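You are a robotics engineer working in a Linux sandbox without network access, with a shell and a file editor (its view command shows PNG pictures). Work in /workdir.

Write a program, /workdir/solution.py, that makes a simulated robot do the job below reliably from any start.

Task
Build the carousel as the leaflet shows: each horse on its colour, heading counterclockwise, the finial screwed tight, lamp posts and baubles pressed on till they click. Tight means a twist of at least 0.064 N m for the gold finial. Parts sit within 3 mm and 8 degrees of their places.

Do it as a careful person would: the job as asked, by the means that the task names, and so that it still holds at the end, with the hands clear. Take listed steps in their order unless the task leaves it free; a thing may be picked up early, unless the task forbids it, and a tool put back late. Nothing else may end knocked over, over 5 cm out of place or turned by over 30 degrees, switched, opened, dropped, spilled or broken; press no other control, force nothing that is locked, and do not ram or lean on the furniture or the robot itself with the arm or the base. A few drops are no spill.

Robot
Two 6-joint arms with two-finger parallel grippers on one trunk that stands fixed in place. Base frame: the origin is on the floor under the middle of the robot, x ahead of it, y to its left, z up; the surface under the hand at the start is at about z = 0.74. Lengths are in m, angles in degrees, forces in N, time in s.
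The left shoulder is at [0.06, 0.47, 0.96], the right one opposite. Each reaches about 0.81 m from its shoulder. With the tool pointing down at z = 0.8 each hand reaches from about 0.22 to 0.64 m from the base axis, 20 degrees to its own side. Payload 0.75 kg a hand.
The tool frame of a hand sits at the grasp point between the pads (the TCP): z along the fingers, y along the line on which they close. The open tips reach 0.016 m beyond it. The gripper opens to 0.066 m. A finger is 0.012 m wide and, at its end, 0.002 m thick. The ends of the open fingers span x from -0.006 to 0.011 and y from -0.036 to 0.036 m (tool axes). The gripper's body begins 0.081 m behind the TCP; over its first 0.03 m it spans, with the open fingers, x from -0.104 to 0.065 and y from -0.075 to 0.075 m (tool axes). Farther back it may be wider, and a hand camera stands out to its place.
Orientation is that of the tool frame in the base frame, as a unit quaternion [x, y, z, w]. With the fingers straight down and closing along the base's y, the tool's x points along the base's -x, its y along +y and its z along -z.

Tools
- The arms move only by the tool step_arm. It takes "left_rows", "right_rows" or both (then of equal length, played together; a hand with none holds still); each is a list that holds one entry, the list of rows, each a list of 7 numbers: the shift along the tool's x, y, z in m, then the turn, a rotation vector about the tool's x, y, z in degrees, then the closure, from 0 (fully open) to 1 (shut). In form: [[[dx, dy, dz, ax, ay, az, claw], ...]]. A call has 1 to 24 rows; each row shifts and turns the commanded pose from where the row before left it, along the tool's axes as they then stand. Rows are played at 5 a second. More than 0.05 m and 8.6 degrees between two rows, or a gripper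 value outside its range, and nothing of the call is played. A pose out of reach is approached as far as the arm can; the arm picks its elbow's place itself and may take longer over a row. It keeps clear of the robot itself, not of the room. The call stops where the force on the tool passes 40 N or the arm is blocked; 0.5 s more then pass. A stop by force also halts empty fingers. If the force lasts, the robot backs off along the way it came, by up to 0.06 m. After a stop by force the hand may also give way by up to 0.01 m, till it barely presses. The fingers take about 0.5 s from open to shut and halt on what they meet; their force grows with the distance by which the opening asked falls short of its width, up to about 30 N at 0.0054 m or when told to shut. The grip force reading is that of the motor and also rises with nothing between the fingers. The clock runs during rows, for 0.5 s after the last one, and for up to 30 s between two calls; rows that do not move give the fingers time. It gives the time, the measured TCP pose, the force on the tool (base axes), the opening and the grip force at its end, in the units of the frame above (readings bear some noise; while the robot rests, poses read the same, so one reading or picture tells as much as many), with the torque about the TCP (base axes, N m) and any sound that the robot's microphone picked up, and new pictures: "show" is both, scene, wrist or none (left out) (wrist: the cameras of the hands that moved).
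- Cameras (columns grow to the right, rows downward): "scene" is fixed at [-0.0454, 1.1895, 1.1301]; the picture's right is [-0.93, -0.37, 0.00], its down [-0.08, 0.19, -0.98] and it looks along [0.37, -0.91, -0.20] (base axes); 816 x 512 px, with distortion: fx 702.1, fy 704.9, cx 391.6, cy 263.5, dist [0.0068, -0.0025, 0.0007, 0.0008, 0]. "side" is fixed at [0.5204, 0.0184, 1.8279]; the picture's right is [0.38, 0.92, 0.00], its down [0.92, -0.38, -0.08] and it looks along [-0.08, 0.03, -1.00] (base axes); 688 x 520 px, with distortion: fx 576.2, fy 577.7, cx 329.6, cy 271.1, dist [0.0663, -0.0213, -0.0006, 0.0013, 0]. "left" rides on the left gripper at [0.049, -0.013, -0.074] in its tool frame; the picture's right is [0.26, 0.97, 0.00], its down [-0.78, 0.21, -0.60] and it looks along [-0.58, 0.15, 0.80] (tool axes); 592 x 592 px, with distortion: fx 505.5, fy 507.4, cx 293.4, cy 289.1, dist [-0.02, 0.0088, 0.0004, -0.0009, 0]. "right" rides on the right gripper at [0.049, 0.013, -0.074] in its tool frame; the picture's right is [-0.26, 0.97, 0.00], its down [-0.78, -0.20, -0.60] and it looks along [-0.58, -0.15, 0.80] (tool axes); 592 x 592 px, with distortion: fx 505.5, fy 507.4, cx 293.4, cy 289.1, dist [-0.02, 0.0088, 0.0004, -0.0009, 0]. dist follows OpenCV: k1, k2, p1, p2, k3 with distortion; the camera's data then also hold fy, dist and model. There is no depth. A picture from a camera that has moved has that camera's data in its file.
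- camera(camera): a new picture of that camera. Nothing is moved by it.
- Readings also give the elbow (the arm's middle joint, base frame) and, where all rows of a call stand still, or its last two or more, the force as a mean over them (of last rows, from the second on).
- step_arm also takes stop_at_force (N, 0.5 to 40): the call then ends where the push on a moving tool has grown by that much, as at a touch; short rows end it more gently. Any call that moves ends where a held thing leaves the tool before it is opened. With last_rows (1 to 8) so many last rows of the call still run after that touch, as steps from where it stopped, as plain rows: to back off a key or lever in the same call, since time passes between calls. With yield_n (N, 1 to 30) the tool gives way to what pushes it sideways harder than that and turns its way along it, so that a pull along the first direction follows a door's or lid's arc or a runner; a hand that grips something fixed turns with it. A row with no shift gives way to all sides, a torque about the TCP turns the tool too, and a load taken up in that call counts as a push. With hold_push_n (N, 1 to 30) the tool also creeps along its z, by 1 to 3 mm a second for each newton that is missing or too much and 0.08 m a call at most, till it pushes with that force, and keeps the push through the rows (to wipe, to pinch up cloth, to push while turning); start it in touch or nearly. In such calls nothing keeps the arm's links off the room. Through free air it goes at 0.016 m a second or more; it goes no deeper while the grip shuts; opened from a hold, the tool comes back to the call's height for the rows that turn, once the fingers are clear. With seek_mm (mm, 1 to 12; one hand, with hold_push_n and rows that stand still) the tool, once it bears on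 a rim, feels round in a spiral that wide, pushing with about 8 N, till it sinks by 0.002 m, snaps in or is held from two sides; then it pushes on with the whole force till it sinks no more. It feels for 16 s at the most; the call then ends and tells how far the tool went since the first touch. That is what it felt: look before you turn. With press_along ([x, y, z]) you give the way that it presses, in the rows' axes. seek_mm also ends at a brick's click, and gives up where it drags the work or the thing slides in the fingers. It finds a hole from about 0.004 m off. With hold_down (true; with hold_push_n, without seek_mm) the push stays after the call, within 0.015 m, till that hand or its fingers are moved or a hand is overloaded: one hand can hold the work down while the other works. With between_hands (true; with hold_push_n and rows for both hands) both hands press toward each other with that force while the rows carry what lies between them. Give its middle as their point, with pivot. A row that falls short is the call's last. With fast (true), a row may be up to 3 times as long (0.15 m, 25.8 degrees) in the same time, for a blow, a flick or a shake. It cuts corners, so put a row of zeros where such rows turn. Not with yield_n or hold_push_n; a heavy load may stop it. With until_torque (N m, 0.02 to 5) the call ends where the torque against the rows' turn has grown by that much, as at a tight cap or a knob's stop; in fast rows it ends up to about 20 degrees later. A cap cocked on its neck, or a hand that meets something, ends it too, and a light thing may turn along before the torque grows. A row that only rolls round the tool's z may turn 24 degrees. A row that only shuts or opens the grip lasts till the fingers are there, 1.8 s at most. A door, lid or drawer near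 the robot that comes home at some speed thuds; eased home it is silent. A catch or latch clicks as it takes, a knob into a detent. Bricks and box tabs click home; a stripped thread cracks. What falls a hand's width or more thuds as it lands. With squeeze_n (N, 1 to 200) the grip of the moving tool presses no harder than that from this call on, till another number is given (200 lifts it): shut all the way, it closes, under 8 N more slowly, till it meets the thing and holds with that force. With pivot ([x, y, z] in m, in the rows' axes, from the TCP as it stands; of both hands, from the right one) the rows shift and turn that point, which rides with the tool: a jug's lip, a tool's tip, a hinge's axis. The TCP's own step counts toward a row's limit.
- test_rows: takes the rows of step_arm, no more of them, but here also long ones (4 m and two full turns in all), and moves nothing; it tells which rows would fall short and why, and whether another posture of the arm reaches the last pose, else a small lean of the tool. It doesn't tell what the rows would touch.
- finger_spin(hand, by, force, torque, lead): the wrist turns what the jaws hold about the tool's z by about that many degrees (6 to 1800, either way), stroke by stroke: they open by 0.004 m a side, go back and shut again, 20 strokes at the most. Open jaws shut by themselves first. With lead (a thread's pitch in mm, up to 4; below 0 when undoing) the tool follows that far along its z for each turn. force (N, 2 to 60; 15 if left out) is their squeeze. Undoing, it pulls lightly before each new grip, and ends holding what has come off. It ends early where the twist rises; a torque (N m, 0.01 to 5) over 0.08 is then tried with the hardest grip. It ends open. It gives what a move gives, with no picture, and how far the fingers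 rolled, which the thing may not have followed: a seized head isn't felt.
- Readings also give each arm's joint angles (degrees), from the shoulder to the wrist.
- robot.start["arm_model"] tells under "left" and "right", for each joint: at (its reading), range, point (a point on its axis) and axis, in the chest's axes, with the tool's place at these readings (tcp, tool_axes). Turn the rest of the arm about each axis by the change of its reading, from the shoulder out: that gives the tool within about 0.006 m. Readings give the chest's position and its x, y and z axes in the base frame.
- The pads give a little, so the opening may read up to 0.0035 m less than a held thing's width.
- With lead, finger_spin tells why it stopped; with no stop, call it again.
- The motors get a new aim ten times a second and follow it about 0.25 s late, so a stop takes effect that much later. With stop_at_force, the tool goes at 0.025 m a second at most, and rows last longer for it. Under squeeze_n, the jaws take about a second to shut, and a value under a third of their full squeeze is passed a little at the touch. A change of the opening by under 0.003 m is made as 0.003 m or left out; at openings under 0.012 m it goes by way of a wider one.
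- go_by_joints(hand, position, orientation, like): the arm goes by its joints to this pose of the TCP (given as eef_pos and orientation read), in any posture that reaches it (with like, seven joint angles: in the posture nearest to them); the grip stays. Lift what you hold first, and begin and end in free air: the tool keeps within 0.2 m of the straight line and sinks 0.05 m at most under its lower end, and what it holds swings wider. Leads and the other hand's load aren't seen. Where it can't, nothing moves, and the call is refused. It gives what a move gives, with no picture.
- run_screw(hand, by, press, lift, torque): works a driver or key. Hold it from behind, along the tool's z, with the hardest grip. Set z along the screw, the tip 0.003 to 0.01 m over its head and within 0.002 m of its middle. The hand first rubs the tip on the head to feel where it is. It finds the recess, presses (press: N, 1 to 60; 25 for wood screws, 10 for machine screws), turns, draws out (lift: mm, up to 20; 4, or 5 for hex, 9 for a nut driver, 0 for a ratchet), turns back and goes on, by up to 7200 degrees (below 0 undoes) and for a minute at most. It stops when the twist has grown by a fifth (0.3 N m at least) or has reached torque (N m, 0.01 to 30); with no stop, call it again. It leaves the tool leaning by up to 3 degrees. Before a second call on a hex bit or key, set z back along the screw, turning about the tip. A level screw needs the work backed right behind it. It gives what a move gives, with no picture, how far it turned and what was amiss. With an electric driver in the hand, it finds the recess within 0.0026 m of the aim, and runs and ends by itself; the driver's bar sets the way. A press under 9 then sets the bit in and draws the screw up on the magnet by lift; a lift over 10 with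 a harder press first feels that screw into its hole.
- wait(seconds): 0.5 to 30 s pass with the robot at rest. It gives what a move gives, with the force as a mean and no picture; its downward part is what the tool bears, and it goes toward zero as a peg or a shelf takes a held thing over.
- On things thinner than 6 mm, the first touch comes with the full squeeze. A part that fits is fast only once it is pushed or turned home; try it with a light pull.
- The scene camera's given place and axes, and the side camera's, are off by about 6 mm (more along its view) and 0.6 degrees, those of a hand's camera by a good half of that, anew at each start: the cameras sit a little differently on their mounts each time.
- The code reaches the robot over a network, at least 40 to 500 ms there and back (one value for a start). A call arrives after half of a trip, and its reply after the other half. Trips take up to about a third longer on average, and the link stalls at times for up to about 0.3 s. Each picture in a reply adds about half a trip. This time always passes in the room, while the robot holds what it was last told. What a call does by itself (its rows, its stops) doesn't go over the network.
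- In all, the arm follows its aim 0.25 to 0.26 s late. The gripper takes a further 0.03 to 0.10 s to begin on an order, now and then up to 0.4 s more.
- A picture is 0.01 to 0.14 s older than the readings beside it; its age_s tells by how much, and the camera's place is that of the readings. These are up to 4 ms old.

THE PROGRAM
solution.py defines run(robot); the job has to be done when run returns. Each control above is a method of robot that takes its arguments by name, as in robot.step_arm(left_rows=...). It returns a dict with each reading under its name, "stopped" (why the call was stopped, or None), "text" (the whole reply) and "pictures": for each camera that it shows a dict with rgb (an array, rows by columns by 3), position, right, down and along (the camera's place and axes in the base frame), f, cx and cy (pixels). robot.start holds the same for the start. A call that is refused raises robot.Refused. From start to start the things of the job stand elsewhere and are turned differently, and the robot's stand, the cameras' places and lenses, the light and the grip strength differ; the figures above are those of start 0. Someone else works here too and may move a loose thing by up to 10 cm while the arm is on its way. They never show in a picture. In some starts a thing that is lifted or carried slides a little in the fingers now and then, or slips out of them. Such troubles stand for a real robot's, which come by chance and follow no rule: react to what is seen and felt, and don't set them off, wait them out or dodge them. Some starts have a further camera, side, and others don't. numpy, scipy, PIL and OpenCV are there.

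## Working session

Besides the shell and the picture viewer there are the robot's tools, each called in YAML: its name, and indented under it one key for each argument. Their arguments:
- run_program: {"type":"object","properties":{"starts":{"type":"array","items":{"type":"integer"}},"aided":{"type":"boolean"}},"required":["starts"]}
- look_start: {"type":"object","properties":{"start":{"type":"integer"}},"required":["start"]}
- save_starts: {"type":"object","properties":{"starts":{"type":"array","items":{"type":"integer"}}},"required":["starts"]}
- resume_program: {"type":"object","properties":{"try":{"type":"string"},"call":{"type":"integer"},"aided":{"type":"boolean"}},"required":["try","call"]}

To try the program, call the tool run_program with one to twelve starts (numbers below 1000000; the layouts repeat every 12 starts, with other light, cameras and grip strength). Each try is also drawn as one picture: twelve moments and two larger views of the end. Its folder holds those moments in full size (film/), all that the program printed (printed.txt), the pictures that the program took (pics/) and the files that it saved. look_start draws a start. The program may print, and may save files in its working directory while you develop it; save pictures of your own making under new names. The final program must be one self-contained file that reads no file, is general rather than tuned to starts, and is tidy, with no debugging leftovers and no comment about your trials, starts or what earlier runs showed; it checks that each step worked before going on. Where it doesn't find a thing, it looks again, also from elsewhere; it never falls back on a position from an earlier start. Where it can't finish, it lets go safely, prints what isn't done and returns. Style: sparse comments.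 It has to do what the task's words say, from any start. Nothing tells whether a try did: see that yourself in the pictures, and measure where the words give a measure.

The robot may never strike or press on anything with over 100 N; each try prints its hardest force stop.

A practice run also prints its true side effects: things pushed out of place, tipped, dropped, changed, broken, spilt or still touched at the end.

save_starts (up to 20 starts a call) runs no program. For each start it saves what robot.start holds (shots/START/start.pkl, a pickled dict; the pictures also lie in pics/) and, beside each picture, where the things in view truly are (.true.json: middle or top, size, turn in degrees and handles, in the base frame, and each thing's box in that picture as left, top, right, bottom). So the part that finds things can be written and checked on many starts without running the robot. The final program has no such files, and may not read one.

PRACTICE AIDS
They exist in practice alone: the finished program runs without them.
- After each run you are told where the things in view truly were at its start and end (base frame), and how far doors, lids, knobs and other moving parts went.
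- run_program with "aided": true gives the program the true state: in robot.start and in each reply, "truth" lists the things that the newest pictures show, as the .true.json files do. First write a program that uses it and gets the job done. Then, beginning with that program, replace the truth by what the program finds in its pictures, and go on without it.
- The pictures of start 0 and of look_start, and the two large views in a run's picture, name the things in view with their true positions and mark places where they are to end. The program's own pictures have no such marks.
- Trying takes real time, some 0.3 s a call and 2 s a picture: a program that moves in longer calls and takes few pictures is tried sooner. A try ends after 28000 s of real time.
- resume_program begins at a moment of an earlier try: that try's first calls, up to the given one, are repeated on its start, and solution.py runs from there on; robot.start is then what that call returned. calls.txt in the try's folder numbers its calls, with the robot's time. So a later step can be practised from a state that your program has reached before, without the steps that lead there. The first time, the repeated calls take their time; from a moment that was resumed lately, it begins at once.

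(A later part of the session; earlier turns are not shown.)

```bash
cd /workdir; cat src/80_hands.py; cat dev/h.py; cat dev/t119.py
```

```text
# ---------------------------------------------------------------- picking up and putting down

HELD_SPREAD = 3, 0.5, 3, 3, 10, 3
PINCH = shift(PAD_END[0], 0, 10 * MM)


def clamped(shape, hold, opening):
    """A part's pose in the hand once the pads have centred it and set its axis square to them or along them."""
    axis, lengthwise = hold[:3, 2], abs(opening + MM - 2 * shape.middle[2]) < 3 * MM
    squaring = twist(np.r_[0, 0, 0, between(axis, axis * ((0, 1, 0) if lengthwise else (1, 0, 1)))])
    hold = PINCH @ squaring @ inv(PINCH) @ hold
    return shift(y=-apply(hold, [shape.middle])[0, 1]) @ hold


class Hands(Bench):
    """Picks parts up, measures how they sit in the hand and puts them down."""

    def measure(self, part, pose, views, spread=(3, 3, 3, 5, 5, 5)):
        """Fits a part to close views, from about this pose; gives the pose and how good it is."""
        kind, things = part.kind, self.things(part)
        spread = (*spread[:5], 0.7) if kind in COLUMNS else spread
        starts = pose @ turn(Z, np.array([0, -6, 6] if kind is CANOPY else [0]) * DEG)
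        return best_fit(refine(kind, start, views, things, anchored(kind, start, spread), (10, 6, 4, 3, 2, 2))
                        for start in starts)

    def square_up(self, column, pose, views, trust=0.15):
        """A column's pose with the turn of its square ends measured anew."""
        turned = squared(column.kind, pose, views, self.things(column), trust)
        return self.measure(column, turned, views, (1, 1, 1, 2, 2, 2))[0]

    def examine(self, column):
        """Finds out how the square ends of a loose column are turned."""
        if socketed(column.pose):
            column.pose = shift(*column.pose[:3, 3])
            return
        arm, end = self.nearer(column.middle), column.pose[:3, 3]
        toward = unit(column.pose[:2, 2] + 0.3 * (end - arm.base[:3, 3])[:2])
        views = self.look_round(arm, [(end, 0.18, unit(turn(Z, side * 40 * DEG)[:3, :2] @ toward + 0.5 * DOWN), 0.02)
                                      for side in (-1, 1)])
        self.sight(column, views)
        column.pose = self.square_up(column, column.pose, views, 0)

    def go_over(self, arm, tool):
        """Takes a hand to a posture short of a grip from which its camera sees the part."""
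        back, rise = combos(range(0, 70, 20), range(10, 120, 10)) * MM
        tools = raised(tool @ shift(z=-back), rise)
        q = arm.joints(tools, arm.joints(tool))
        aside = np.arccos(unit((inv(tools @ arm.mount) @ tool @ PINCH)[:, :3, 3])[:, 2])
        costs = 0.3 * np.minimum(arm.cost(q), 30) + 50 * (np.abs(back - 0.04) + rise) + 15 * np.maximum(aside - 22 * DEG, 0)
        free = self.terrain().passes(arm, q, 12 * MM) & (norm(arm.tool(q) - tools, axis=(1, 2)) < 0.02)
        try:
            self.move_to_best(arm, q[free], costs[free])
        except NoWay:
            arm.mishaps.append(arm.joints(tool))
            raise

    def grasp(self, arm, part, tool, opening):
        """Takes a part with this pose of the hand and lifts it; False if a close look shows that it lies otherwise."""
        self.park(self.other(arm))
        self.open_wide(arm)
        self.go_over(arm, tool)
        known, middle = part.pose, shift(*part.shape.middle)
        self.sight(part, [arm.look()])
        if (norm(gap(known @ middle, part.pose @ middle).reshape(2, 3), axis=1) > (5 * MM, 10 * DEG)).any():
            return False
        tool = part.pose @ inv(known) @ tool
        above = max(arm.tool()[2, 3] - tool[2, 3], 0.02)
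        arm.glide(raised(tool, above), raised(tool, 15 * MM), opening=opening)
        arm.poise(raised(tool, 5 * MM), PAD_END, 2 * MM, 2)
        arm.land(tool)
        arm.confirm(tool, min(3 + len(arm.mishaps), 6) * MM)
        hold = inv(arm.tool()) @ part.pose
        arm.rest(5, 0)
        arm.part, arm.hold, part.state = part, clamped(part.shape, hold, arm.opening), HELD
        arm.lift(above)
        if part.kind not in HORSES:
            self.feel_hold(arm)
        elif arm.opening > 5 * MM:
            raise Trouble("the fingers have missed the horse's pole")
        return True

    def refit_hold(self, arm, views, fit):
        """Measures how the part sits in the hand, even if it has slid or swung there or is held end for end.

        False if it is not made out."""
        bulk = BULKS.get(arm.part.kind)
        ways = np.array([arm.hold] if bulk is None else [arm.hold, arm.hold @ bulk @ turn(X, np.pi) @ inv(bulk)])
        fits = [fit(pose) for pose in arm.tool() @ ways]
        if best_fit(fits)[1] < 0.6:
            x, z, swing = RANDOM.normal(0, (5 * MM, 5 * MM, 25 * DEG * len(ways)), (1500, 3)).T
            poses = arm.tool() @ PINCH @ shift(x, 0, z) @ turn(Y, swing) @ inv(PINCH) @ RANDOM.choice(ways, len(x))
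            fits += [fit(pose) for pose in poses[np.argsort(-likeness(arm.part.shape, poses, views))[:3]]]
        pose, quality = best_fit([(fits[0][0], fits[0][1] + 0.03), *fits])
        if quality > 0.35:
            arm.hold = inv(arm.tool()) @ pose
        return quality > 0.35

    def feel_hold(self, arm):
        """Measures the hold with the hand's own camera."""
        view, kind = arm.look(), arm.part.kind
        view.cover([])
        self.refit_hold(arm, [view], lambda start: refine(
            kind, start, [view], [], anchored(kind, start, HELD_SPREAD, arm.tool() @ PINCH), (16, 10, 6, 4, 3)))

    def hover(self, arm, tool):
        """Brings a hand over this pose, as high as suits the arm."""
        self.park(self.other(arm))
        heights = np.linspace(HOVER, LINE_UP, 5)
        q = arm.joints(raised(tool, heights), arm.joints(tool))
        self.move(arm, q[np.argmin(np.minimum(arm.cost(q), 9) - 40 * heights)])

    def carry(self, arm, pose):
        """Brings the part in a hand over this pose. A horse swings easily about its thin pole and is measured there."""
        self.hover(arm, pose @ inv(arm.hold))
        if arm.part.kind in HORSES:
            before = arm.hold
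            self.feel_hold(arm)
            if norm(gap(before, arm.hold)[3:]) > 10 * DEG:
                raise Trouble(f"the {arm.part.kind.name} has swung in the fingers")

    def let_go(self, arm, part, pose, state):
        part.pose, part.state, arm.part = pose, state, None
        part.moves += 1
        with suppress(Trouble):
            arm.slacken()
        width = max(arm.opening + MM, part.kind.width)
        roomy = self.terrain(part).clears(raised(arm.tool(), 4 * MM)[None], width + FINGER_ROOM)[0]
        arm.rest(3, width + (FINGER_ROOM if roomy else RELEASE_ROOM))
        arm.lift(HOVER, pace=0.01)

    def put_down(self, arm, pose, state=LOOSE):
        self.carry(arm, pose)
        tool = pose @ inv(arm.hold)
        arm.poise(raised(tool, 7 * MM), PAD_END, 2 * MM, 2)
        arm.land(raised(tool, (0.3 if arm.part.kind in HORSES else -3) * MM))
        arm.confirm(raised(tool, -MM), 10 * MM)
        self.let_go(arm, arm.part, pose, state)

    def set_aside(self, arm):
        """Puts the part in this hand down in the open: at rest if that can be done, or else to be looked for."""
        part, terrain = arm.part, self.terrain()
        part.pose = arm.held()
        places = resting_places(part, self.arms, terrain)
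        cost, _, place = best_pose(arm, places, terrain, FINGER_ROOM, 2.0 * (part.kind is POST) * places[:, 2, 2])
        if np.isfinite(cost):
            return self.put_down(arm, place)
        attitudes = turn(Z, np.arange(0, 360, 30) * DEG)[:, None] @ [part.pose, turn(Y, np.pi) @ arm.hold]
        attitudes[..., :3, 3] = 0
        places = [shift(*spot) @ attitudes for spot in free_spots(part.shape.radius, self.arms, terrain)]
        places = dropped(part.shape, np.reshape(places, (-1, 4, 4)) @ shift(*-part.shape.middle))
        places = raised(places, np.array([[0], [5], [10]]) * MM).reshape(-1, 4, 4)
        cost, _, place = best_pose(arm, places, terrain, FINGER_ROOM, 300 * apply(places, [part.shape.middle])[:, 0, 2])
        if not np.isfinite(cost):
            raise Trouble(f"there is no place to put the {part.kind.name} down")
        self.put_down(arm, place, MISSING)
        self.find()

    def fetch(self, part, goals):
        """Ends with the part in a hand that can bring it to each of the goals; gives that arm."""
        for _ in range(7):
            terrain = self.terrain(part)
            route = Route(part, goals, self.arms, terrain)
            if part.state != LOOSE or not np.isfinite(route.cost):
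                raise Trouble(f"no hand can bring the {part.kind.name} to its place")
            if self.grasp(route.arm, part, route.tool, route.opening):
                rise = part.kind.mouth + LINE_UP
                direct = np.mean([best_pose(route.arm, goal[None], terrain, RELEASE_ROOM, rise=rise)[0] for goal in goals])
                onward, _, place = best_pose(route.arm, route.places, terrain, FINGER_ROOM, route.worth)
                if np.isfinite(direct) and direct < onward + 1:
                    return route.arm
                if np.isfinite(onward):
                    self.put_down(route.arm, place)
                else:
                    self.set_aside(route.arm)
        raise Trouble(f"the {part.kind.name} does not come into a useful grip")
"""full dev runs with traces (out.txt: every call; ev.txt: events) and checkpoints ck_<time>.pkl"""
from x import *
import lib, traceback, resource, io
SHARED={f'k{i}':k for i,k in enumerate(SEARCH_ORDER)}; SHARED.update({f's{i}':k.shape for i,k in enumerate(SEARCH_ORDER)})
class Stop(BaseException): pass
class P(pickle.Pickler):
    def persistent_id(s,o):
        if isinstance(o,Log): return 'robot'
        if isinstance(o,(Kind,Shape)): return next((n for n,v in SHARED.items() if v is o),None)
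        if isinstance(o,dict) and 'time_s' in o: return 'reply'
def save_ck(b,tag):
    t=now(b)
    with open('ck_%06.1f.pkl'%t,'wb') as f: P(f).dump((b,RANDOM.bit_generator.state))
    return t
def load_ck(path,robot):
    class U(pickle.Unpickler):
        def persistent_load(s,n): return robot if n=='robot' else robot.start if n=='reply' else SHARED[n]
    b,st_=U(open(path,'rb')).load(); RANDOM.bit_generator.state=st_
    for a in b.arms: a.__dict__.setdefault('mishaps',[]); a.__dict__.setdefault('clicked',False); a.__dict__.setdefault("locked",False)
    for p in b.parts: p.__dict__.setdefault("moves",0)
    b.scenery=np.float32(np.maximum(b.scenery,b.platform())); return b
def now(b): return max(a.reply['time_s'] for a in b.arms)
def mm(p): return '(%s)'%','.join('%.1f'%v for v in np.ravel(p)/MM)
def short(k): return k.name.replace('lamp ','').replace(' column','').replace(' horse','H')
TRUE={}
NAME={k:n for n,k in KINDS.items()}
def tru(b,part,pose=None):
    """error of the believed pose against the latest truth"""
    pose=part.pose if pose is None else pose
    if pose is None or b.O is None: return ''
    c=apply(pose,[mid(NAME[part.kind])])[0]; T=[t for t in TRUE.get('last',[]) if t['name']==NAME[part.kind]]
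    if not T: return ' [no truth]'
    t=min(T,key=lambda t:norm(np.array(t['centre'])-b.O-c)); e=np.array(t['centre'])-b.O-c
    return ' [true-%s tilt%d yaw%d vs tilt%d yaw%d]'%(mm(e),t['tilt'],t['yaw'],np.arccos(np.clip(pose[2,2],-1,1))/DEG,np.arctan2(pose[1,0],pose[0,0])/DEG)
def instrument(b,cap,wall,until):
    EV=open('ev.txt','w',buffering=1); t0=time.time(); C=type(b); depth=[0]; b_troubles=[0]
    def ev(s): line='%4d t%.0f %s%s'%(b.robot.n,now(b),' '*depth[0],s); EV.write(line+'\n'); print('#',s)
    lib.ev=ev
    hook(b); note=Arm.note
    def n3(arm,reply):
        note(arm,reply)
        if reply.get('truth') and reply.get('pictures'): TRUE['last']=reply['truth']
        if reply.get('heard'): ev('HEARD %s'%reply['heard'])
        if 'out of reach' in reply['text']: ev('REACH %s %s'%(callers(),reply['text'].split('out of reach')[1][38:130].split('\n')[0]))
        if reply['stopped']: ev('STOPPED %s %s'%(callers(),reply['stopped']))
        if time.time()-t0>wall: raise Stop('wall time')
    Arm.note=n3
    def wrap_(name,before=None,after=None,cls=C):
        f=getattr(cls,name)
        def g(s,*a,**k):
            if before: ev(name+' '+before(s,*a,**k)); depth[0]+=1
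            try: r=f(s,*a,**k)
            finally: depth[0]-=bool(before)
            if after: ev(name+' -> '+after(r,s,*a,**k))
            return r
        setattr(cls,name,g)
    def stepping(s,kind,*a):
        if until is not None and s.done>=until: raise Stop('until')
        return '%d %s ck=%.1f cpu%.0f wall%.0f mem%d'%(s.done,short(kind),save_ck(s,'step'),time.process_time(),time.time()-t0,resource.getrusage(0).ru_maxrss/1024)
    def listing(s): return ' '.join('%s%s'%(short(p.kind),'?' if p.state==MISSING else '(%d,%d,t%d)'%(*p.middle[:2]/MM,np.arccos(np.clip(p.pose[2,2],-1,1))/DEG)) for p in s.parts if p.state in(LOOSE,MISSING))
    wrap_('step',stepping); wrap_('make_way',lambda s:'ck=%.1f'%save_ck(s,''))
    wrap_('map_bench',None,lambda r,s,v:'%d views cpu%.0f %s'%(len(v),time.process_time(),listing(s)))
    wrap_('find',lambda s:' '.join(short(p.kind) for p in s.those(MISSING)),None)
    wrap_('seek',None,lambda r,s,*a:'missing '+' '.join(short(p.kind) for p in s.those(MISSING)))
    wrap_('grasp',lambda s,arm,p,t,o:'%s %s %s %s op%.0f'%(short(p.kind),mm(p.middle),arm.side[0],desc(t),o/MM))
    wrap_('sight',None,lambda r,s,p,v,*a:mm(p.middle)+tru(s,p))
    wrap_('feel_hold',None,lambda r,s,arm:'op%.1f'%(arm.opening/MM)+tru(s,arm.part,arm.held()))
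    wrap_('line_up',None,lambda r,s,arm,seat:desc(arm.tool())+tru(s,arm.part,arm.held()))
    wrap_('peck',None,lambda r,s,arm,g,**k:'%s %s'%(r,mm((arm.held()-g)[:3,3])))
    wrap_('press',None,lambda r,s,arm,p,f,*a:'clicks+%d z-floor %.1f F%s xy%s'%(s.clicked(),(apply(arm.tool(),[p])[0,2]-f[2])/MM,np.round(arm.wrench[:3]),mm((apply(arm.tool(),[p])[0]-f)[:2])))
    wrap_('view_of',None,lambda r,s,p,*a:short(p.kind)+tru(s,p)*(p.kind is CANOPY)); wrap_('lean',None,lambda r,s,p:short(p.kind)+mm(r)+tru(s,p))
    wrap_('true_up',lambda s,*a:'ck=%.1f'%save_ck(s,'')); wrap_('astride',lambda s,arm,t,o:arm.side+' '+desc(t))
    wrap_('sink',None,lambda r,s,arm,g:'%s %s'%(r,mm((arm.held()-g)[:3,3])))
    wrap_('inspect',None,lambda r,s,p,seat:'%s %s'%(mm(r[:3]),np.round(r[3:]/DEG,1))+tru(s,p))
    wrap_('wind',lambda s,arm,f,h,t:'%s n%d %s'%(arm.side,len(t),desc(t[0])),lambda r,s,arm,f,h,t:'z%.1f'%(f.pose[2,3]/MM))
    def stroke(r,s,arm,t):
        w=sys._getframe(2).f_locals; return 'left%.1f M%.2f free%.2f op%.1f'%(w['left']/MM,r,np.percentile(w['free'] or [0],70),arm.opening/MM)
    wrap_('resistance',None,stroke)
    wrap_('put_down',lambda s,arm,pose,*a:'%s tilt%d %s'%(mm(pose[:3,3]),np.arccos(np.clip(pose[2,2],-1,1))/DEG,a))
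    for n in('rake','open_up','move_aside','thumb','examine'): wrap_(n,lambda s,p,*a:short(p.kind)+mm(p.middle))
    wrap_('set_aside',lambda s,arm:arm.side); wrap_('recover',lambda s:''); wrap_('withdraw',lambda s:'')
    wrap_('calibrate',None,lambda r,s,arm,*a:'%s n%d err%s'%(arm.side,len(r),np.round(arm.errors[:6]/DEG,1)))
    init=Trouble.__init__
    def ti(s,*a):
        init(s,*a); names=[f.name for f in traceback.extract_stack() if '/src/' in f.filename]
        ev('TROUBLE %s @ %s'%(a[0],' '.join(names[-6:])))
    Trouble.__init__=ti
    rec=C.recover
    def rec2(s):
        b_troubles[0]+=1
        if b_troubles[0]>cap: raise Stop('too many troubles')
        return rec(s)
    C.recover=rec2
    return ev
def origin(robot):
    import os
    return np.array([.525,Y0.get(int(os.getcwd().split('start')[-1])%12,0),.79])
def go(robot,cap=8,wall=7000,until=None,ck=None,job=None):
    out=sys.stdout; sys.stdout=open('out.txt','w',buffering=1); log=Log(robot)
    if ck:
        b=load_ck('/workdir/runs/'+ck,log); b.survey=lambda:None
    else: b=Builder(log); b.O=origin(robot)
    ev=instrument(b,cap,wall,until); res='ok'
    try:
        if job: job(b)
        elif ck:
            del b.survey
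            if not b.done: b.persist(b.make_way)
            for step in STEPS[b.done:]: b.persist(b.step,*step); b.done+=1
        else: b.build()
        if not job: b.withdraw()
    except (Stop,Trouble) as e: res='END %s'%e
    except Exception: res='EXC '+traceback.format_exc()[-700:]
    ev(res+' cpu%.0f'%time.process_time()); print('done',b.done,'t%.0f'%now(b),res[-200:],file=out)
import glob,re,numpy as np
rows=[]; np.set_printoptions(suppress=True,precision=1,linewidth=170)
for f in sorted(glob.glob('/workdir/runs/03[12378]_*/out.txt')):
    cur=[];kind=None;first=None
    for l in open(f):
        if 'BUILT' in l: break
        m=re.match(r'# step \d+ (\w+)',l)
        if m: kind=m[1]
        m=re.match(r'# line_up -> az (\S+) lean (\S+) roll \S+ (\w+)',l)
        if m: lu=int(m[1]),int(m[2]),m[3]
        m=re.match(r'\d+ t\d+ (\w+)/n3 (.) op([\d.]+) g(\d+) F\[(.*?)\] part \[(.*?)\] tilt \[(.*?)\]',l)
        if m:
            v=(np.array(m[5].split(),float),np.array(m[6].split(),float),np.r_[np.array(m[7].split(),float),0],m[2],int(m[4]))
            if m[1]=='sink': first=v; cur=[]
            if m[1]=='press': cur.append(v)
        if l.startswith('# press ->') and cur:
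            if kind=='bauble':
                a=np.arctan2(first[1][1],first[1][0]); k=np.round(a/np.pi*2)*np.pi/2; R=np.array([[np.cos(k),np.sin(k),0],[-np.sin(k),np.cos(k),0],[0,0,1]])
                rel=(lu[0]-np.degrees(k)+180)%360-180
                rows.append((len(cur)+('+1' not in l),np.degrees(k),rel,lu[1],lu[2]=='camover',*(R@(cur[0][1]-first[1])),*(R@cur[0][2])[:2],cur[0][4]))
                if len(cur)>3: print(f.split('/')[3][9:],len(cur),'+1' in l,first[3],'at%d'%np.degrees(k),'rel%d'%rel,*lu[1:],'g%d'%cur[0][4],'|',*[R@(c[1]-first[1]) for c in cur[:6:2]],'tilt',(R@first[2])[:2],(R@cur[-1][2])[:2])
            cur=[]
R=np.array(rows,float)
print(np.bincount(R[:,0].astype(int)))
for lo,hi in((0,20),(20,36),(36,50),(50,65),(65,90)):
    S=R[(R[:,3]>=lo)&(R[:,3]<hi)]; print(lo,hi,len(S),(S[:,0]>3).mean().round(2),(S[:,0]>1).mean().round(2))
for lo,hi in((0,45),(45,90),(90,135),(135,181)):
    S=R[(abs(R[:,2])>=lo)&(abs(R[:,2])<hi)]; print('rel',lo,hi,len(S),(S[:,0]>3).mean().round(2),(S[:,0]>1).mean().round(2))
for k in(0,90,180,270):
    S=R[R[:,1]%360==k]; print('at',k,len(S),(S[:,0]>3).mean().round(2),(S[:,0]>1).mean().round(2))
```

```bash
cd /workdir/dev; python3 t119.py | cut -c1-200; cat t112.py; cat t115.py; grep -h -A8 FORCED ../runs/038_*/ev.txt | cut -c1-150 | head -80
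```

```text
111 5 False l at90 rel-111 48 camover g33 | [ 3.2 -2.5 -5.3] [ 2.8 -3.9 -5.8] [ 3.3 -4.5 -6.8] tilt [-0.1 -0. ] [-0.9  0.4]
111 4 True r at0 rel58 32 camover g33 | [-0.5  0.4 -0.3] [ 1.4 -2.5 -1.8] tilt [0.  0.3] [0.1 0.1]
114 6 False l at-180 rel117 22 camover g25 | [ 1.3 -0.  -0.7] [ 3.  -0.3 -1.6] [ 3.7  0.4 -2.3] tilt [0.1 0.1] [-0.4  0.2]
128 14 False l at90 rel-147 24 camover g33 | [ 2.6 -1.4 -1.7] [ 3.  -1.3 -1.8] [ 3.  -1.5 -1.7] tilt [0.2 0.2] [-0.2 -0.1]
128 7 True r at0 rel80 77 camover g33 | [ 1.6 -1.2 -2.7] [ 1.9 -1.4 -3.1] [ 2.1 -1.3 -3.6] tilt [-0.6  0. ] [ 0.5 -1.2]
132 4 True l at-90 rel55 22 camunder g33 | [-0.5 -1.6 -2.5] [ 0.2 -1.7 -3.6] tilt [-0.1  0.2] [0.2 0.2]
133 6 False r at0 rel4 35 camover g31 | [ 1.2  0.9 -0.6] [ 1.9  0.9 -0.8] [ 1.9  0.8 -0.9] tilt [-0.1  0.1] [-0.4 -0.1]
146 6 False l at90 rel164 33 camover g27 | [ 1.8 -0.1 -1.6] [ 2.1  0.2 -2.2] [ 2.3  0.1 -2.4] tilt [ 0.  -0.1] [ 0.  -0.5]
149 4 True l at90 rel176 53 camover g30 | [ 1.   0.  -4.6] [ 1.4 -1.  -4.9] tilt [0.1 0.6] [ 0.2 -0.7]
149 4 False r at0 rel74 52 camover g29 | [-0.8 -0.9 -2.1] [ 2.5 -6.1 -5.2] tilt [0.  0.1] [0.7 0. ]
152 5 True r at0 rel64 47 camunder g33 | [ 2.9 -4.9 -3.8] [ 2.8 -5.6 -4.7] [ 2.9 -4.9 -5.3] tilt [-0.1  0. ] [0.3 0. ]
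153 4 True l at90 rel171 52 camover g30 | [ 1.3  0.  -1. ] [ 2.5  0.1 -2.4] tilt [ 0.  -0.1] [-0.5 -0.6]
155 6 False r at-90 rel81 75 camover g33 | [ 2.5  0.8 -2.6] [ 1.9  1.2 -2.7] [ 2.2  1.  -3. ] tilt [-0.2  0. ] [-0.6 -0.3]
157 6 False l at180 rel87 77 camover g33 | [ 1.4 -0.5 -0.7] [ 1.1 -1.  -1.9] [ 1.1 -1.3 -2.2] tilt [-0.1  0.1] [-1.  -0.1]
159 6 False l at90 rel-105 63 camover g33 | [ 0.4  0.1 -1.4] [ 0.5  0.1 -1.8] [ 0.8  0.  -2.1] tilt [-0.3 -0.2] [-0.4 -0. ]
165 6 False r at-90 rel90 33 camover g33 | [ 0.5  2.1 -1.3] [ 1.   3.1 -1.4] [ 2.   4.  -2.4] tilt [-0.3  0.4] [-0.5 -0.2]
167 4 True r at0 rel83 75 camover g28 | [ 2.  -2.2 -2.1] [ 2.8 -1.6 -2.5] tilt [-0.2  0.2] [ 0.7 -0.5]
167 4 True r at90 rel-85 31 camover g28 | [ 1.3  1.6 -1.1] [ 1.2  2.7 -1.3] tilt [-0.3 -0.2] [ 0.3 -0.3]
167 6 False r at-90 rel165 78 camover g28 | [ 1.2  0.8 -1.6] [ 1.5  0.4 -2.1] [ 1.2  0.6 -2.2] tilt [0. 0.] [0.5 0.7]
[  0 127  60  14   6   2   1   9   0   0   0   0   0   0   0   1]
0 20 11 0.0 0.27
20 36 44 0.18 0.45
36 50 48 0.04 0.31
50 65 57 0.07 0.49
65 90 60 0.08 0.45
rel 0 45 4 0.25 0.75
rel 45 90 108 0.08 0.44
rel 90 135 40 0.1 0.3
rel 135 181 68 0.07 0.44
at 0 55 0.11 0.47
at 90 56 0.12 0.48
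at 180 54 0.04 0.35
at 270 55 0.07 0.38
from an import *
import glob
tot=0
for d in sorted(glob.glob('/workdir/runs/03[1237]_*')+glob.glob('/workdir/runs/02[78]_*')):
    if not __import__('os').path.exists(d+'/log.pkl'): continue
    run=d.split('/')[-1]; L=light(run); O=builder(run).O; held=None; out=[l for l in open(d+'/out.txt') if l.split() and l.split()[0].isdigit()]
    for l in open(d+'/ev.txt'):
        w=l.split()
        if len(w)<4: continue
        if w[2]=='grasp': held=w[3]; g=l.split(')')[1].strip()
        if w[2]=='put_down' and held[-1]=='H' and w[4]=='tilt0':
            n=int(w[0]); lg=[int(o.split()[0]) for o in out if 'let_go' in o and n<int(o.split()[0])<n+25]
            if not lg: continue
            m=lg[0]; name=held[:-1]+' horse'; side=[k for k in L[m][1] if 'rows' in k][0][:-5]
            for k in range(m,len(L)):
                r=L[k][2]; T=[t for t in (r and r.get('pictures') and r.get('truth') or []) if t['name']==name]
                if T: break
            if not T: continue
            tot+=1
            p=[np.array(L[j][2][side+'_eef_pos']) for j in range(m-3,m+2)]
            if T[0]['tilt']>10 or tot%6==0: print('FELL' if T[0]['tilt']>10 else '    ',run[:3],run[9:],m,k-m,g,' '.join(mm(b-a) for a,b in zip(p,p[1:])),mm(np.array(T[0]['centre'])-O-np.array(eval(w[3]))*MM))
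print(tot)
from an import *
import glob,os,re
rows=[]
for d in sorted(glob.glob('/workdir/runs/03[1237]_*')):
    if not os.path.exists(d+'/log.pkl'): continue
    run=d.split('/')[-1]; L=light(run); O=np.array([.525,Y0.get(int(run.split('start')[1])%12,0),.79]); held=None; out=[l for l in open(d+'/out.txt') if l.split() and l.split()[0].isdigit()]
    ev=[l for l in open(d+'/ev.txt')]
    for i,l in enumerate(ev):
        w=l.split()
        if len(w)<4: continue
        if w[2]=='grasp': held=w[3]; g=l.split(')')[1].strip(); gz=eval(w[4])[2]; g0=int(w[0])
        if w[2]=='put_down' and held[-1]=='H' and w[4]=='tilt0':
            n=int(w[0]); lg=[int(o.split()[0]) for o in out if 'let_go' in o and n<int(o.split()[0])<n+25]
            if not lg: continue
            m=lg[0]; name=held[:-1]+' horse'; side=[k for k in L[m][1] if 'rows' in k][0][:-5]
            for k in range(m,len(L)):
                r=L[k][2]; T=[t for t in (r and r.get('pictures') and r.get('truth') or []) if t['name']==name]
                if T: break
            if not T: continue
            fh=[x for x in ev[i:i+4] if 'feel_hold' in x]
            mm_=re.search(r'true-\((.*?)\) tilt(\d+) yaw(-?\d+) vs tilt(\d+) yaw(-?\d+)',fh[0]) if fh else None
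            if not mm_: continue
            yaw=int(mm_[5])*DEG; R=turn(Z,-yaw)[:3,:3]
            p=[np.array(L[j][2][side+'_eef_pos']) for j in range(m-3,m+2)]
            tool=Rotation.from_quat(L[m][2][side+'_orientation']).as_matrix()
            part=[np.array(re.search(r'part \[(.*?)\]',o)[1].split(),float) for o in out if int(o.split()[0]) in(m-3,m-2) and 'part [' in o]
            rows.append((T[0]['tilt']>10,run[:3]+' '+run[9:],m,'lying' if gz<-25 else 'stood',n-g0,np.round(R@tool[:,2],1),np.round(R@tool[:,1],1),mm(R@(p[1]-p[0])),part[-1][2]-eval(w[3])[2] if part else None,mm_[1],mm_[2],mm_[4],mm(R@(np.array(T[0]['centre'])-O-np.array(eval(w[3]))*MM)),T[0]['tilt'],L[m-1][2][side+'_opening']))
print(len(rows))
for j,r in enumerate(rows):
    if r[0] or j%8==0: print(*[('%.1f'%x if isinstance(x,np.floating) else x) for x in r])
for key in('lying','stood'): print(key,sum(r[3]==key for r in rows),sum(r[0] for r in rows if r[3]==key))
s=np.array([[float(x) for x in r[7][1:-1].split(',')] for r in rows]); f=np.array([r[0] for r in rows])
print(np.percentile(norm(s[~f,:2],axis=1),[10,50,90]),norm(s[f,:2],axis=1).round(1))
```

```bash
cd /workdir/dev; sed "s#glob.glob('/workdir/runs/03\[1237\]_\*')+glob.glob('/workdir/runs/02\[78\]_\*')#glob.glob('/workdir/runs/038_*')#" t112.py > t120.py; python3 t120.py | cut -c1-170; grep -c FORCED ../runs/038_*/ev.txt | head -12; ls ../runs | tail -15; df -h /workdir | tail -1
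```

```text
     038 159 421 6 r az -29 lean 46 roll 0 camover op15 (-1.3,0.4,-5.8) (0.4,-0.1,-0.4) (0.1,0.2,-0.2) (-1.0,0.3,35.2) (-3.0,5.5,44.0)
FELL 038 162 183 4 l az -4 lean 47 roll 0 camunder op15 (-0.8,0.9,-4.3) (0.4,-0.2,0.1) (-1.3,0.1,-0.8) (0.8,0.5,38.1) (66.0,33.5,6.0)
FELL 038 164 133 5 l az -15 lean 25 roll 0 camover op15 (1.2,0.0,-7.6) (0.0,0.1,0.1) (0.4,-0.1,-0.2) (0.0,-0.7,33.9) (-15.0,29.5,6.0)
FELL 038 165 154 6 l az -120 lean 75 roll 0 camunder op15 (0.3,0.3,-5.9) (0.0,0.0,0.0) (0.1,-0.1,0.3) (0.1,-0.2,34.8) (26.5,23.0,21.0)
21
../runs/038_start156/ev.txt:0
../runs/038_start157/ev.txt:0
../runs/038_start158/ev.txt:0
../runs/038_start159/ev.txt:0
../runs/038_start160/ev.txt:0
../runs/038_start161/ev.txt:0
../runs/038_start162/ev.txt:0
../runs/038_start163/ev.txt:0
../runs/038_start164/ev.txt:0
../runs/038_start165/ev.txt:0
../runs/038_start166/ev.txt:0
../runs/038_start167/ev.txt:0
037_start153
037_start154
037_start155
038_start156
038_start157
038_start158
038_start159
038_start160
038_start161
038_start162
038_start163
038_start164
038_start165
038_start166
038_start167
/dev/vda        252G   30G   53G  36% /
```

```bash
cd /workdir; for r in 159 166; do grep -n -B12 -A14 "falls short" runs/038_start$r/ev.txt | cut -c1-170 | head -50; echo; done
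```

```text
61- 295 t608    find post
62- 302 t623     sight -> (92.6,25.2,-30.8) [true-(0.4,-0.2,-0.2) tilt90 yaw31 vs tilt90 yaw-151]
63- 302 t623     seek -> missing 
64- 306 t632    feel_hold -> op2.8 [true-(-0.6,-2.1,-6.1) tilt3 yaw125 vs tilt0 yaw120]
65- 311 t641    find post
66- 319 t657     sight -> (91.8,25.9,-30.5) [true-(0.2,0.1,-0.5) tilt90 yaw30 vs tilt89 yaw-148]
67- 319 t657     seek -> missing 
68- 323 t666    feel_hold -> op2.8 [true-(-0.4,-2.3,-6.8) tilt4 yaw124 vs tilt0 yaw120]
69- 329 t680    find post
70- 339 t697     sight -> (82.1,40.7,-30.6) [true-(-0.1,0.3,-0.4) tilt90 yaw28 vs tilt89 yaw-150]
71- 339 t697     seek -> missing 
72- 343 t706    feel_hold -> op2.8 [true-(-0.6,-2.6,-6.8) tilt3 yaw124 vs tilt0 yaw117]
73: 346 t714    TROUBLE the right hand falls short @ persist make_way open_up rake push confirm
74- 346 t714 recover 
75- 347 t715  set_aside right
76- 347 t715   put_down (-225.0,7.0,-50.0) tilt0 ()
77- 351 t721    feel_hold -> op2.8 [true-(0.5,-2.2,-9.3) tilt5 yaw153 vs tilt0 yaw149]
78: 354 t729    TROUBLE the right hand falls short @ build persist recover set_aside put_down confirm
79- 354 t729 recover 
80- 355 t730  set_aside right
81- 355 t730   put_down (-183.0,241.0,-50.0) tilt0 ()
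82- 357 t734    HEARD thud
83- 357 t734    STOPPED send/n3 stopped (right hand): the held thing left the tool; the commanded pose is now the measured one
84- 357 t734    TROUBLE the purple horse slipped out of the hand @ move travel cross swing_far swing take_stock
85- 357 t734 recover 
86- 358 t736 find purpleH
87- 366 t750  TROUBLE the purple horse is not where it was @ build persist find sight
88- 366 t750  seek -> missing 
89- 366 t750 make_way ck=750.3
90- 366 t750  open_up post(82.1,40.7,-30.6)
91- 366 t750   rake post(82.1,40.7,-30.6)
92- 366 t750    grasp pinkH (-60.1,-224.8,0.0) r az -29 lean 46 roll 0 camover op15

61- 295 t493    find post
62- 305 t506     sight -> (86.6,96.1,-30.9) [true-(0.4,-0.1,-0.1) tilt90 yaw-96 vs tilt89 yaw83]
63- 305 t506     seek -> missing 
64- 309 t514    feel_hold -> op2.7 [true-(-3.0,-4.9,-3.2) tilt8 yaw-105 vs tilt0 yaw-96]
65- 315 t525    find post
66- 325 t538     sight -> (86.9,95.9,-31.5) [true-(0.1,0.1,0.5) tilt90 yaw-96 vs tilt89 yaw83]
67- 325 t538     seek -> missing 
68- 329 t546    feel_hold -> op2.7 [true-(-1.4,-3.1,-3.9) tilt5 yaw-105 vs tilt0 yaw-96]
69- 335 t556    find post
70- 344 t569     sight -> (86.6,96.1,-30.9) [true-(0.4,-0.1,-0.1) tilt90 yaw-96 vs tilt89 yaw83]
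71- 344 t569     seek -> missing 
72- 350 t578    feel_hold -> op2.7 [true-(-0.4,0.5,-7.6) tilt1 yaw-105 vs tilt0 yaw-96]
73: 352 t582    TROUBLE the right hand falls short @ persist make_way open_up rake push confirm
74- 352 t582 recover 
75- 353 t584  set_aside right
76- 353 t584   put_down (-175.5,98.5,-50.0) tilt0 ()
77- 354 t585    HEARD thud
78- 354 t585    STOPPED send/n3 stopped (right hand): the held thing left the tool; the commanded pose is now the measured one
79- 354 t585    TROUBLE the pink horse slipped out of the hand @ move travel cross swing_far swing take_stock
80- 354 t585 recover 
81- 355 t586 find pinkH
82- 362 t596  TROUBLE the pink horse is not where it was @ build persist find sight
83- 362 t596  seek -> missing 
84- 362 t596 make_way ck=595.9
85- 362 t596 step 0 post ck=595.9 cpu83 wall863 mem299
86- 362 t596  grasp post (-40.5,-402.5,-43.2) r az -120 lean 42 roll 0 camunder op24
87- 365 t603   sight -> (-37.7,-399.6,-41.5) [true-(-1.3,-2.4,-1.5) tilt90 yaw-29 vs tilt89 yaw150]
```

```bash
cd /workdir; ls runs/038_start159 | grep -v ck_ ; cat runs/038_start159/printed.txt | head -20; cd dev; python3 t115.py | tail -4 | cut -c1-200; sed "s#03\[1237\]_#038_#" t115.py > t121.py; python3 t121.py | cut -c1-200
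```

```text
calls.txt
ev.txt
film
film.png
light.pkl
log.pkl
o0111.jpg
o0117.jpg
o0128.jpg
o0134.jpg
o0145.jpg
o0151.jpg
o0163.jpg
o0169.jpg
o0180.jpg
o0191.jpg
o0203.jpg
o0206.jpg
o0216.jpg
o0237.jpg
o0250.jpg
o0258.jpg
o0271.jpg
o0274.jpg
o0286.jpg
o0290.jpg
o0302.jpg
o0306.jpg
o0319.jpg
o0323.jpg
o0339.jpg
o0343.jpg
o0351.jpg
o0366.jpg
o0370.jpg
o0380.jpg
o0393.jpg
o0396.jpg
o0412.jpg
o0417.jpg
o0427.jpg
o0442.jpg
o0445.jpg
o0451.jpg
o0463.jpg
o0469.jpg
o0481.jpg
o0487.jpg
o0496.jpg
o0502.jpg
o0510.jpg
o0515.jpg
o0529.jpg
o0535.jpg
o0546.jpg
o0552.jpg
o0563.jpg
o0569.jpg
o0575.jpg
o0580.jpg
o0594.jpg
o0600.jpg
o0610.jpg
o0613.jpg
o0627.jpg
o0630.jpg
o0636.jpg
o0649.jpg
o0655.jpg
o0670.jpg
o0688.jpg
o0697.jpg
o0712.jpg
o0717.jpg
o0727.jpg
o0731.jpg
o0747.jpg
o0750.jpg
o0760.jpg
o0765.jpg
o0778.jpg
o0784.jpg
o0795.jpg
o0800.jpg
o0817.jpg
o0822.jpg
o0834.jpg
o0841.jpg
o0843.jpg
o0849.jpg
o0858.jpg
o0864.jpg
o0873.jpg
o0878.jpg
o0888.jpg
o0898.jpg
o0902.jpg
o0908.jpg
o0916.jpg
o0920.jpg
o0930.jpg
o0935.jpg
o0940.jpg
o0947.jpg
o0953.jpg
o0959.jpg
o0965.jpg
o0974.jpg
o0979.jpg
o0985.jpg
o0993.jpg
o1000.jpg
o1014.jpg
o1019.jpg
o1023.jpg
o1029.jpg
o1039.jpg
o1044.jpg
o1054.jpg
o1061.jpg
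o1067.jpg
o1073.jpg
o1079.jpg
o1087.jpg
o1095.jpg
o1103.jpg
o1111.jpg
o1119.jpg
o1127.jpg
o1135.jpg
o1143.jpg
o1151.jpg
o1159.jpg
o1167.jpg
o1175.jpg
o1183.jpg
o1190.jpg
o1197.jpg
o1204.jpg
o1211.jpg
o1218.jpg
o1225.jpg
o1232.jpg
o1239.jpg
o1246.jpg
o1253.jpg
o1260.jpg
o1267.jpg
o1274.jpg
o1281.jpg
o1292.jpg
o1298.jpg
o1313.jpg
o1319.jpg
o1329.jpg
o1333.jpg
o1345.jpg
o1351.jpg
o1364.jpg
o1370.jpg
o1381.jpg
o1385.jpg
o1396.jpg
o1402.jpg
o1411.jpg
o1416.jpg
o1428.jpg
o1434.jpg
o1442.jpg
o1446.jpg
o1475.jpg
o1483.jpg
o1489.jpg
o1494.jpg
o1500.jpg
o1507.jpg
o1512.jpg
o1529.jpg
o1535.jpg
o1553.jpg
o1559.jpg
o1578.jpg
o1584.jpg
o1605.jpg
o1621.jpg
o1631.jpg
o1635.jpg
o1652.jpg
o1669.jpg
o1678.jpg
out.txt
pics
printed.txt
solution.py
done 16 t3278 ok
False 037 154 345 stood 26 [-0.1 -0.8 -0.6] [ 1.  -0.1 -0. ] (1.7,-1.7,-6.2) 0.5 -0.8,-1.9,-1.0 0 0 (5.0,-2.5,44.0) 1 0.0026
lying 2 0
stood 80 5
[1.07 2.02 3.35] [3.  2.7 3.  1.9 3.4]
21
False 038 156 112 stood 28 [ 0.8  0.3 -0.6] [-0.3  0.9 -0. ] (1.2,-0.9,-5.8) 1.0 0.3,1.1,-1.0 1 0 (6.4,2.1,44.0) 0 0.0025
False 038 161 151 stood 35 [ 0.8 -0.3 -0.6] [0.4 0.9 0. ] (-2.1,-0.9,-6.1) 1.1 0.7,0.1,-1.0 1 0 (5.0,-1.7,44.0) 0 0.0026
True 038 162 183 stood 66 [ 0.7 -0.1 -0.7] [0.2 1.  0.1] (0.4,1.1,-4.3) 2.8 3.2,4.5,-2.2 6 4 (62.0,-40.4,6.0) 90 0.0028
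True 038 164 133 stood 7 [ 0.5  0.1 -0.8] [ 0.3 -1.   0. ] (-1.0,-0.6,-7.6) 0.1 -1.8,-0.7,0.3 0 6 (28.4,-17.1,6.0) 90 0.0029
False 038 165 118 stood 10 [-0.2 -0.2 -1. ] [ 0.9 -0.5 -0. ] (-0.3,-2.0,-5.5) 1.5 0.8,-0.4,-0.1 1 1 (2.3,-0.9,44.0) 0 0.0026
True 038 165 154 stood 28 [ 0.1  1.  -0.2] [-1.   0.1  0. ] (-0.1,-0.4,-5.9) 1.0 -0.5,-2.3,-0.2 0 1 (-12.0,-33.0,21.0) 90 0.0026
lying 3 0
stood 18 3
[1.19 1.75 2.34] [1.2 1.2 0.4]
```

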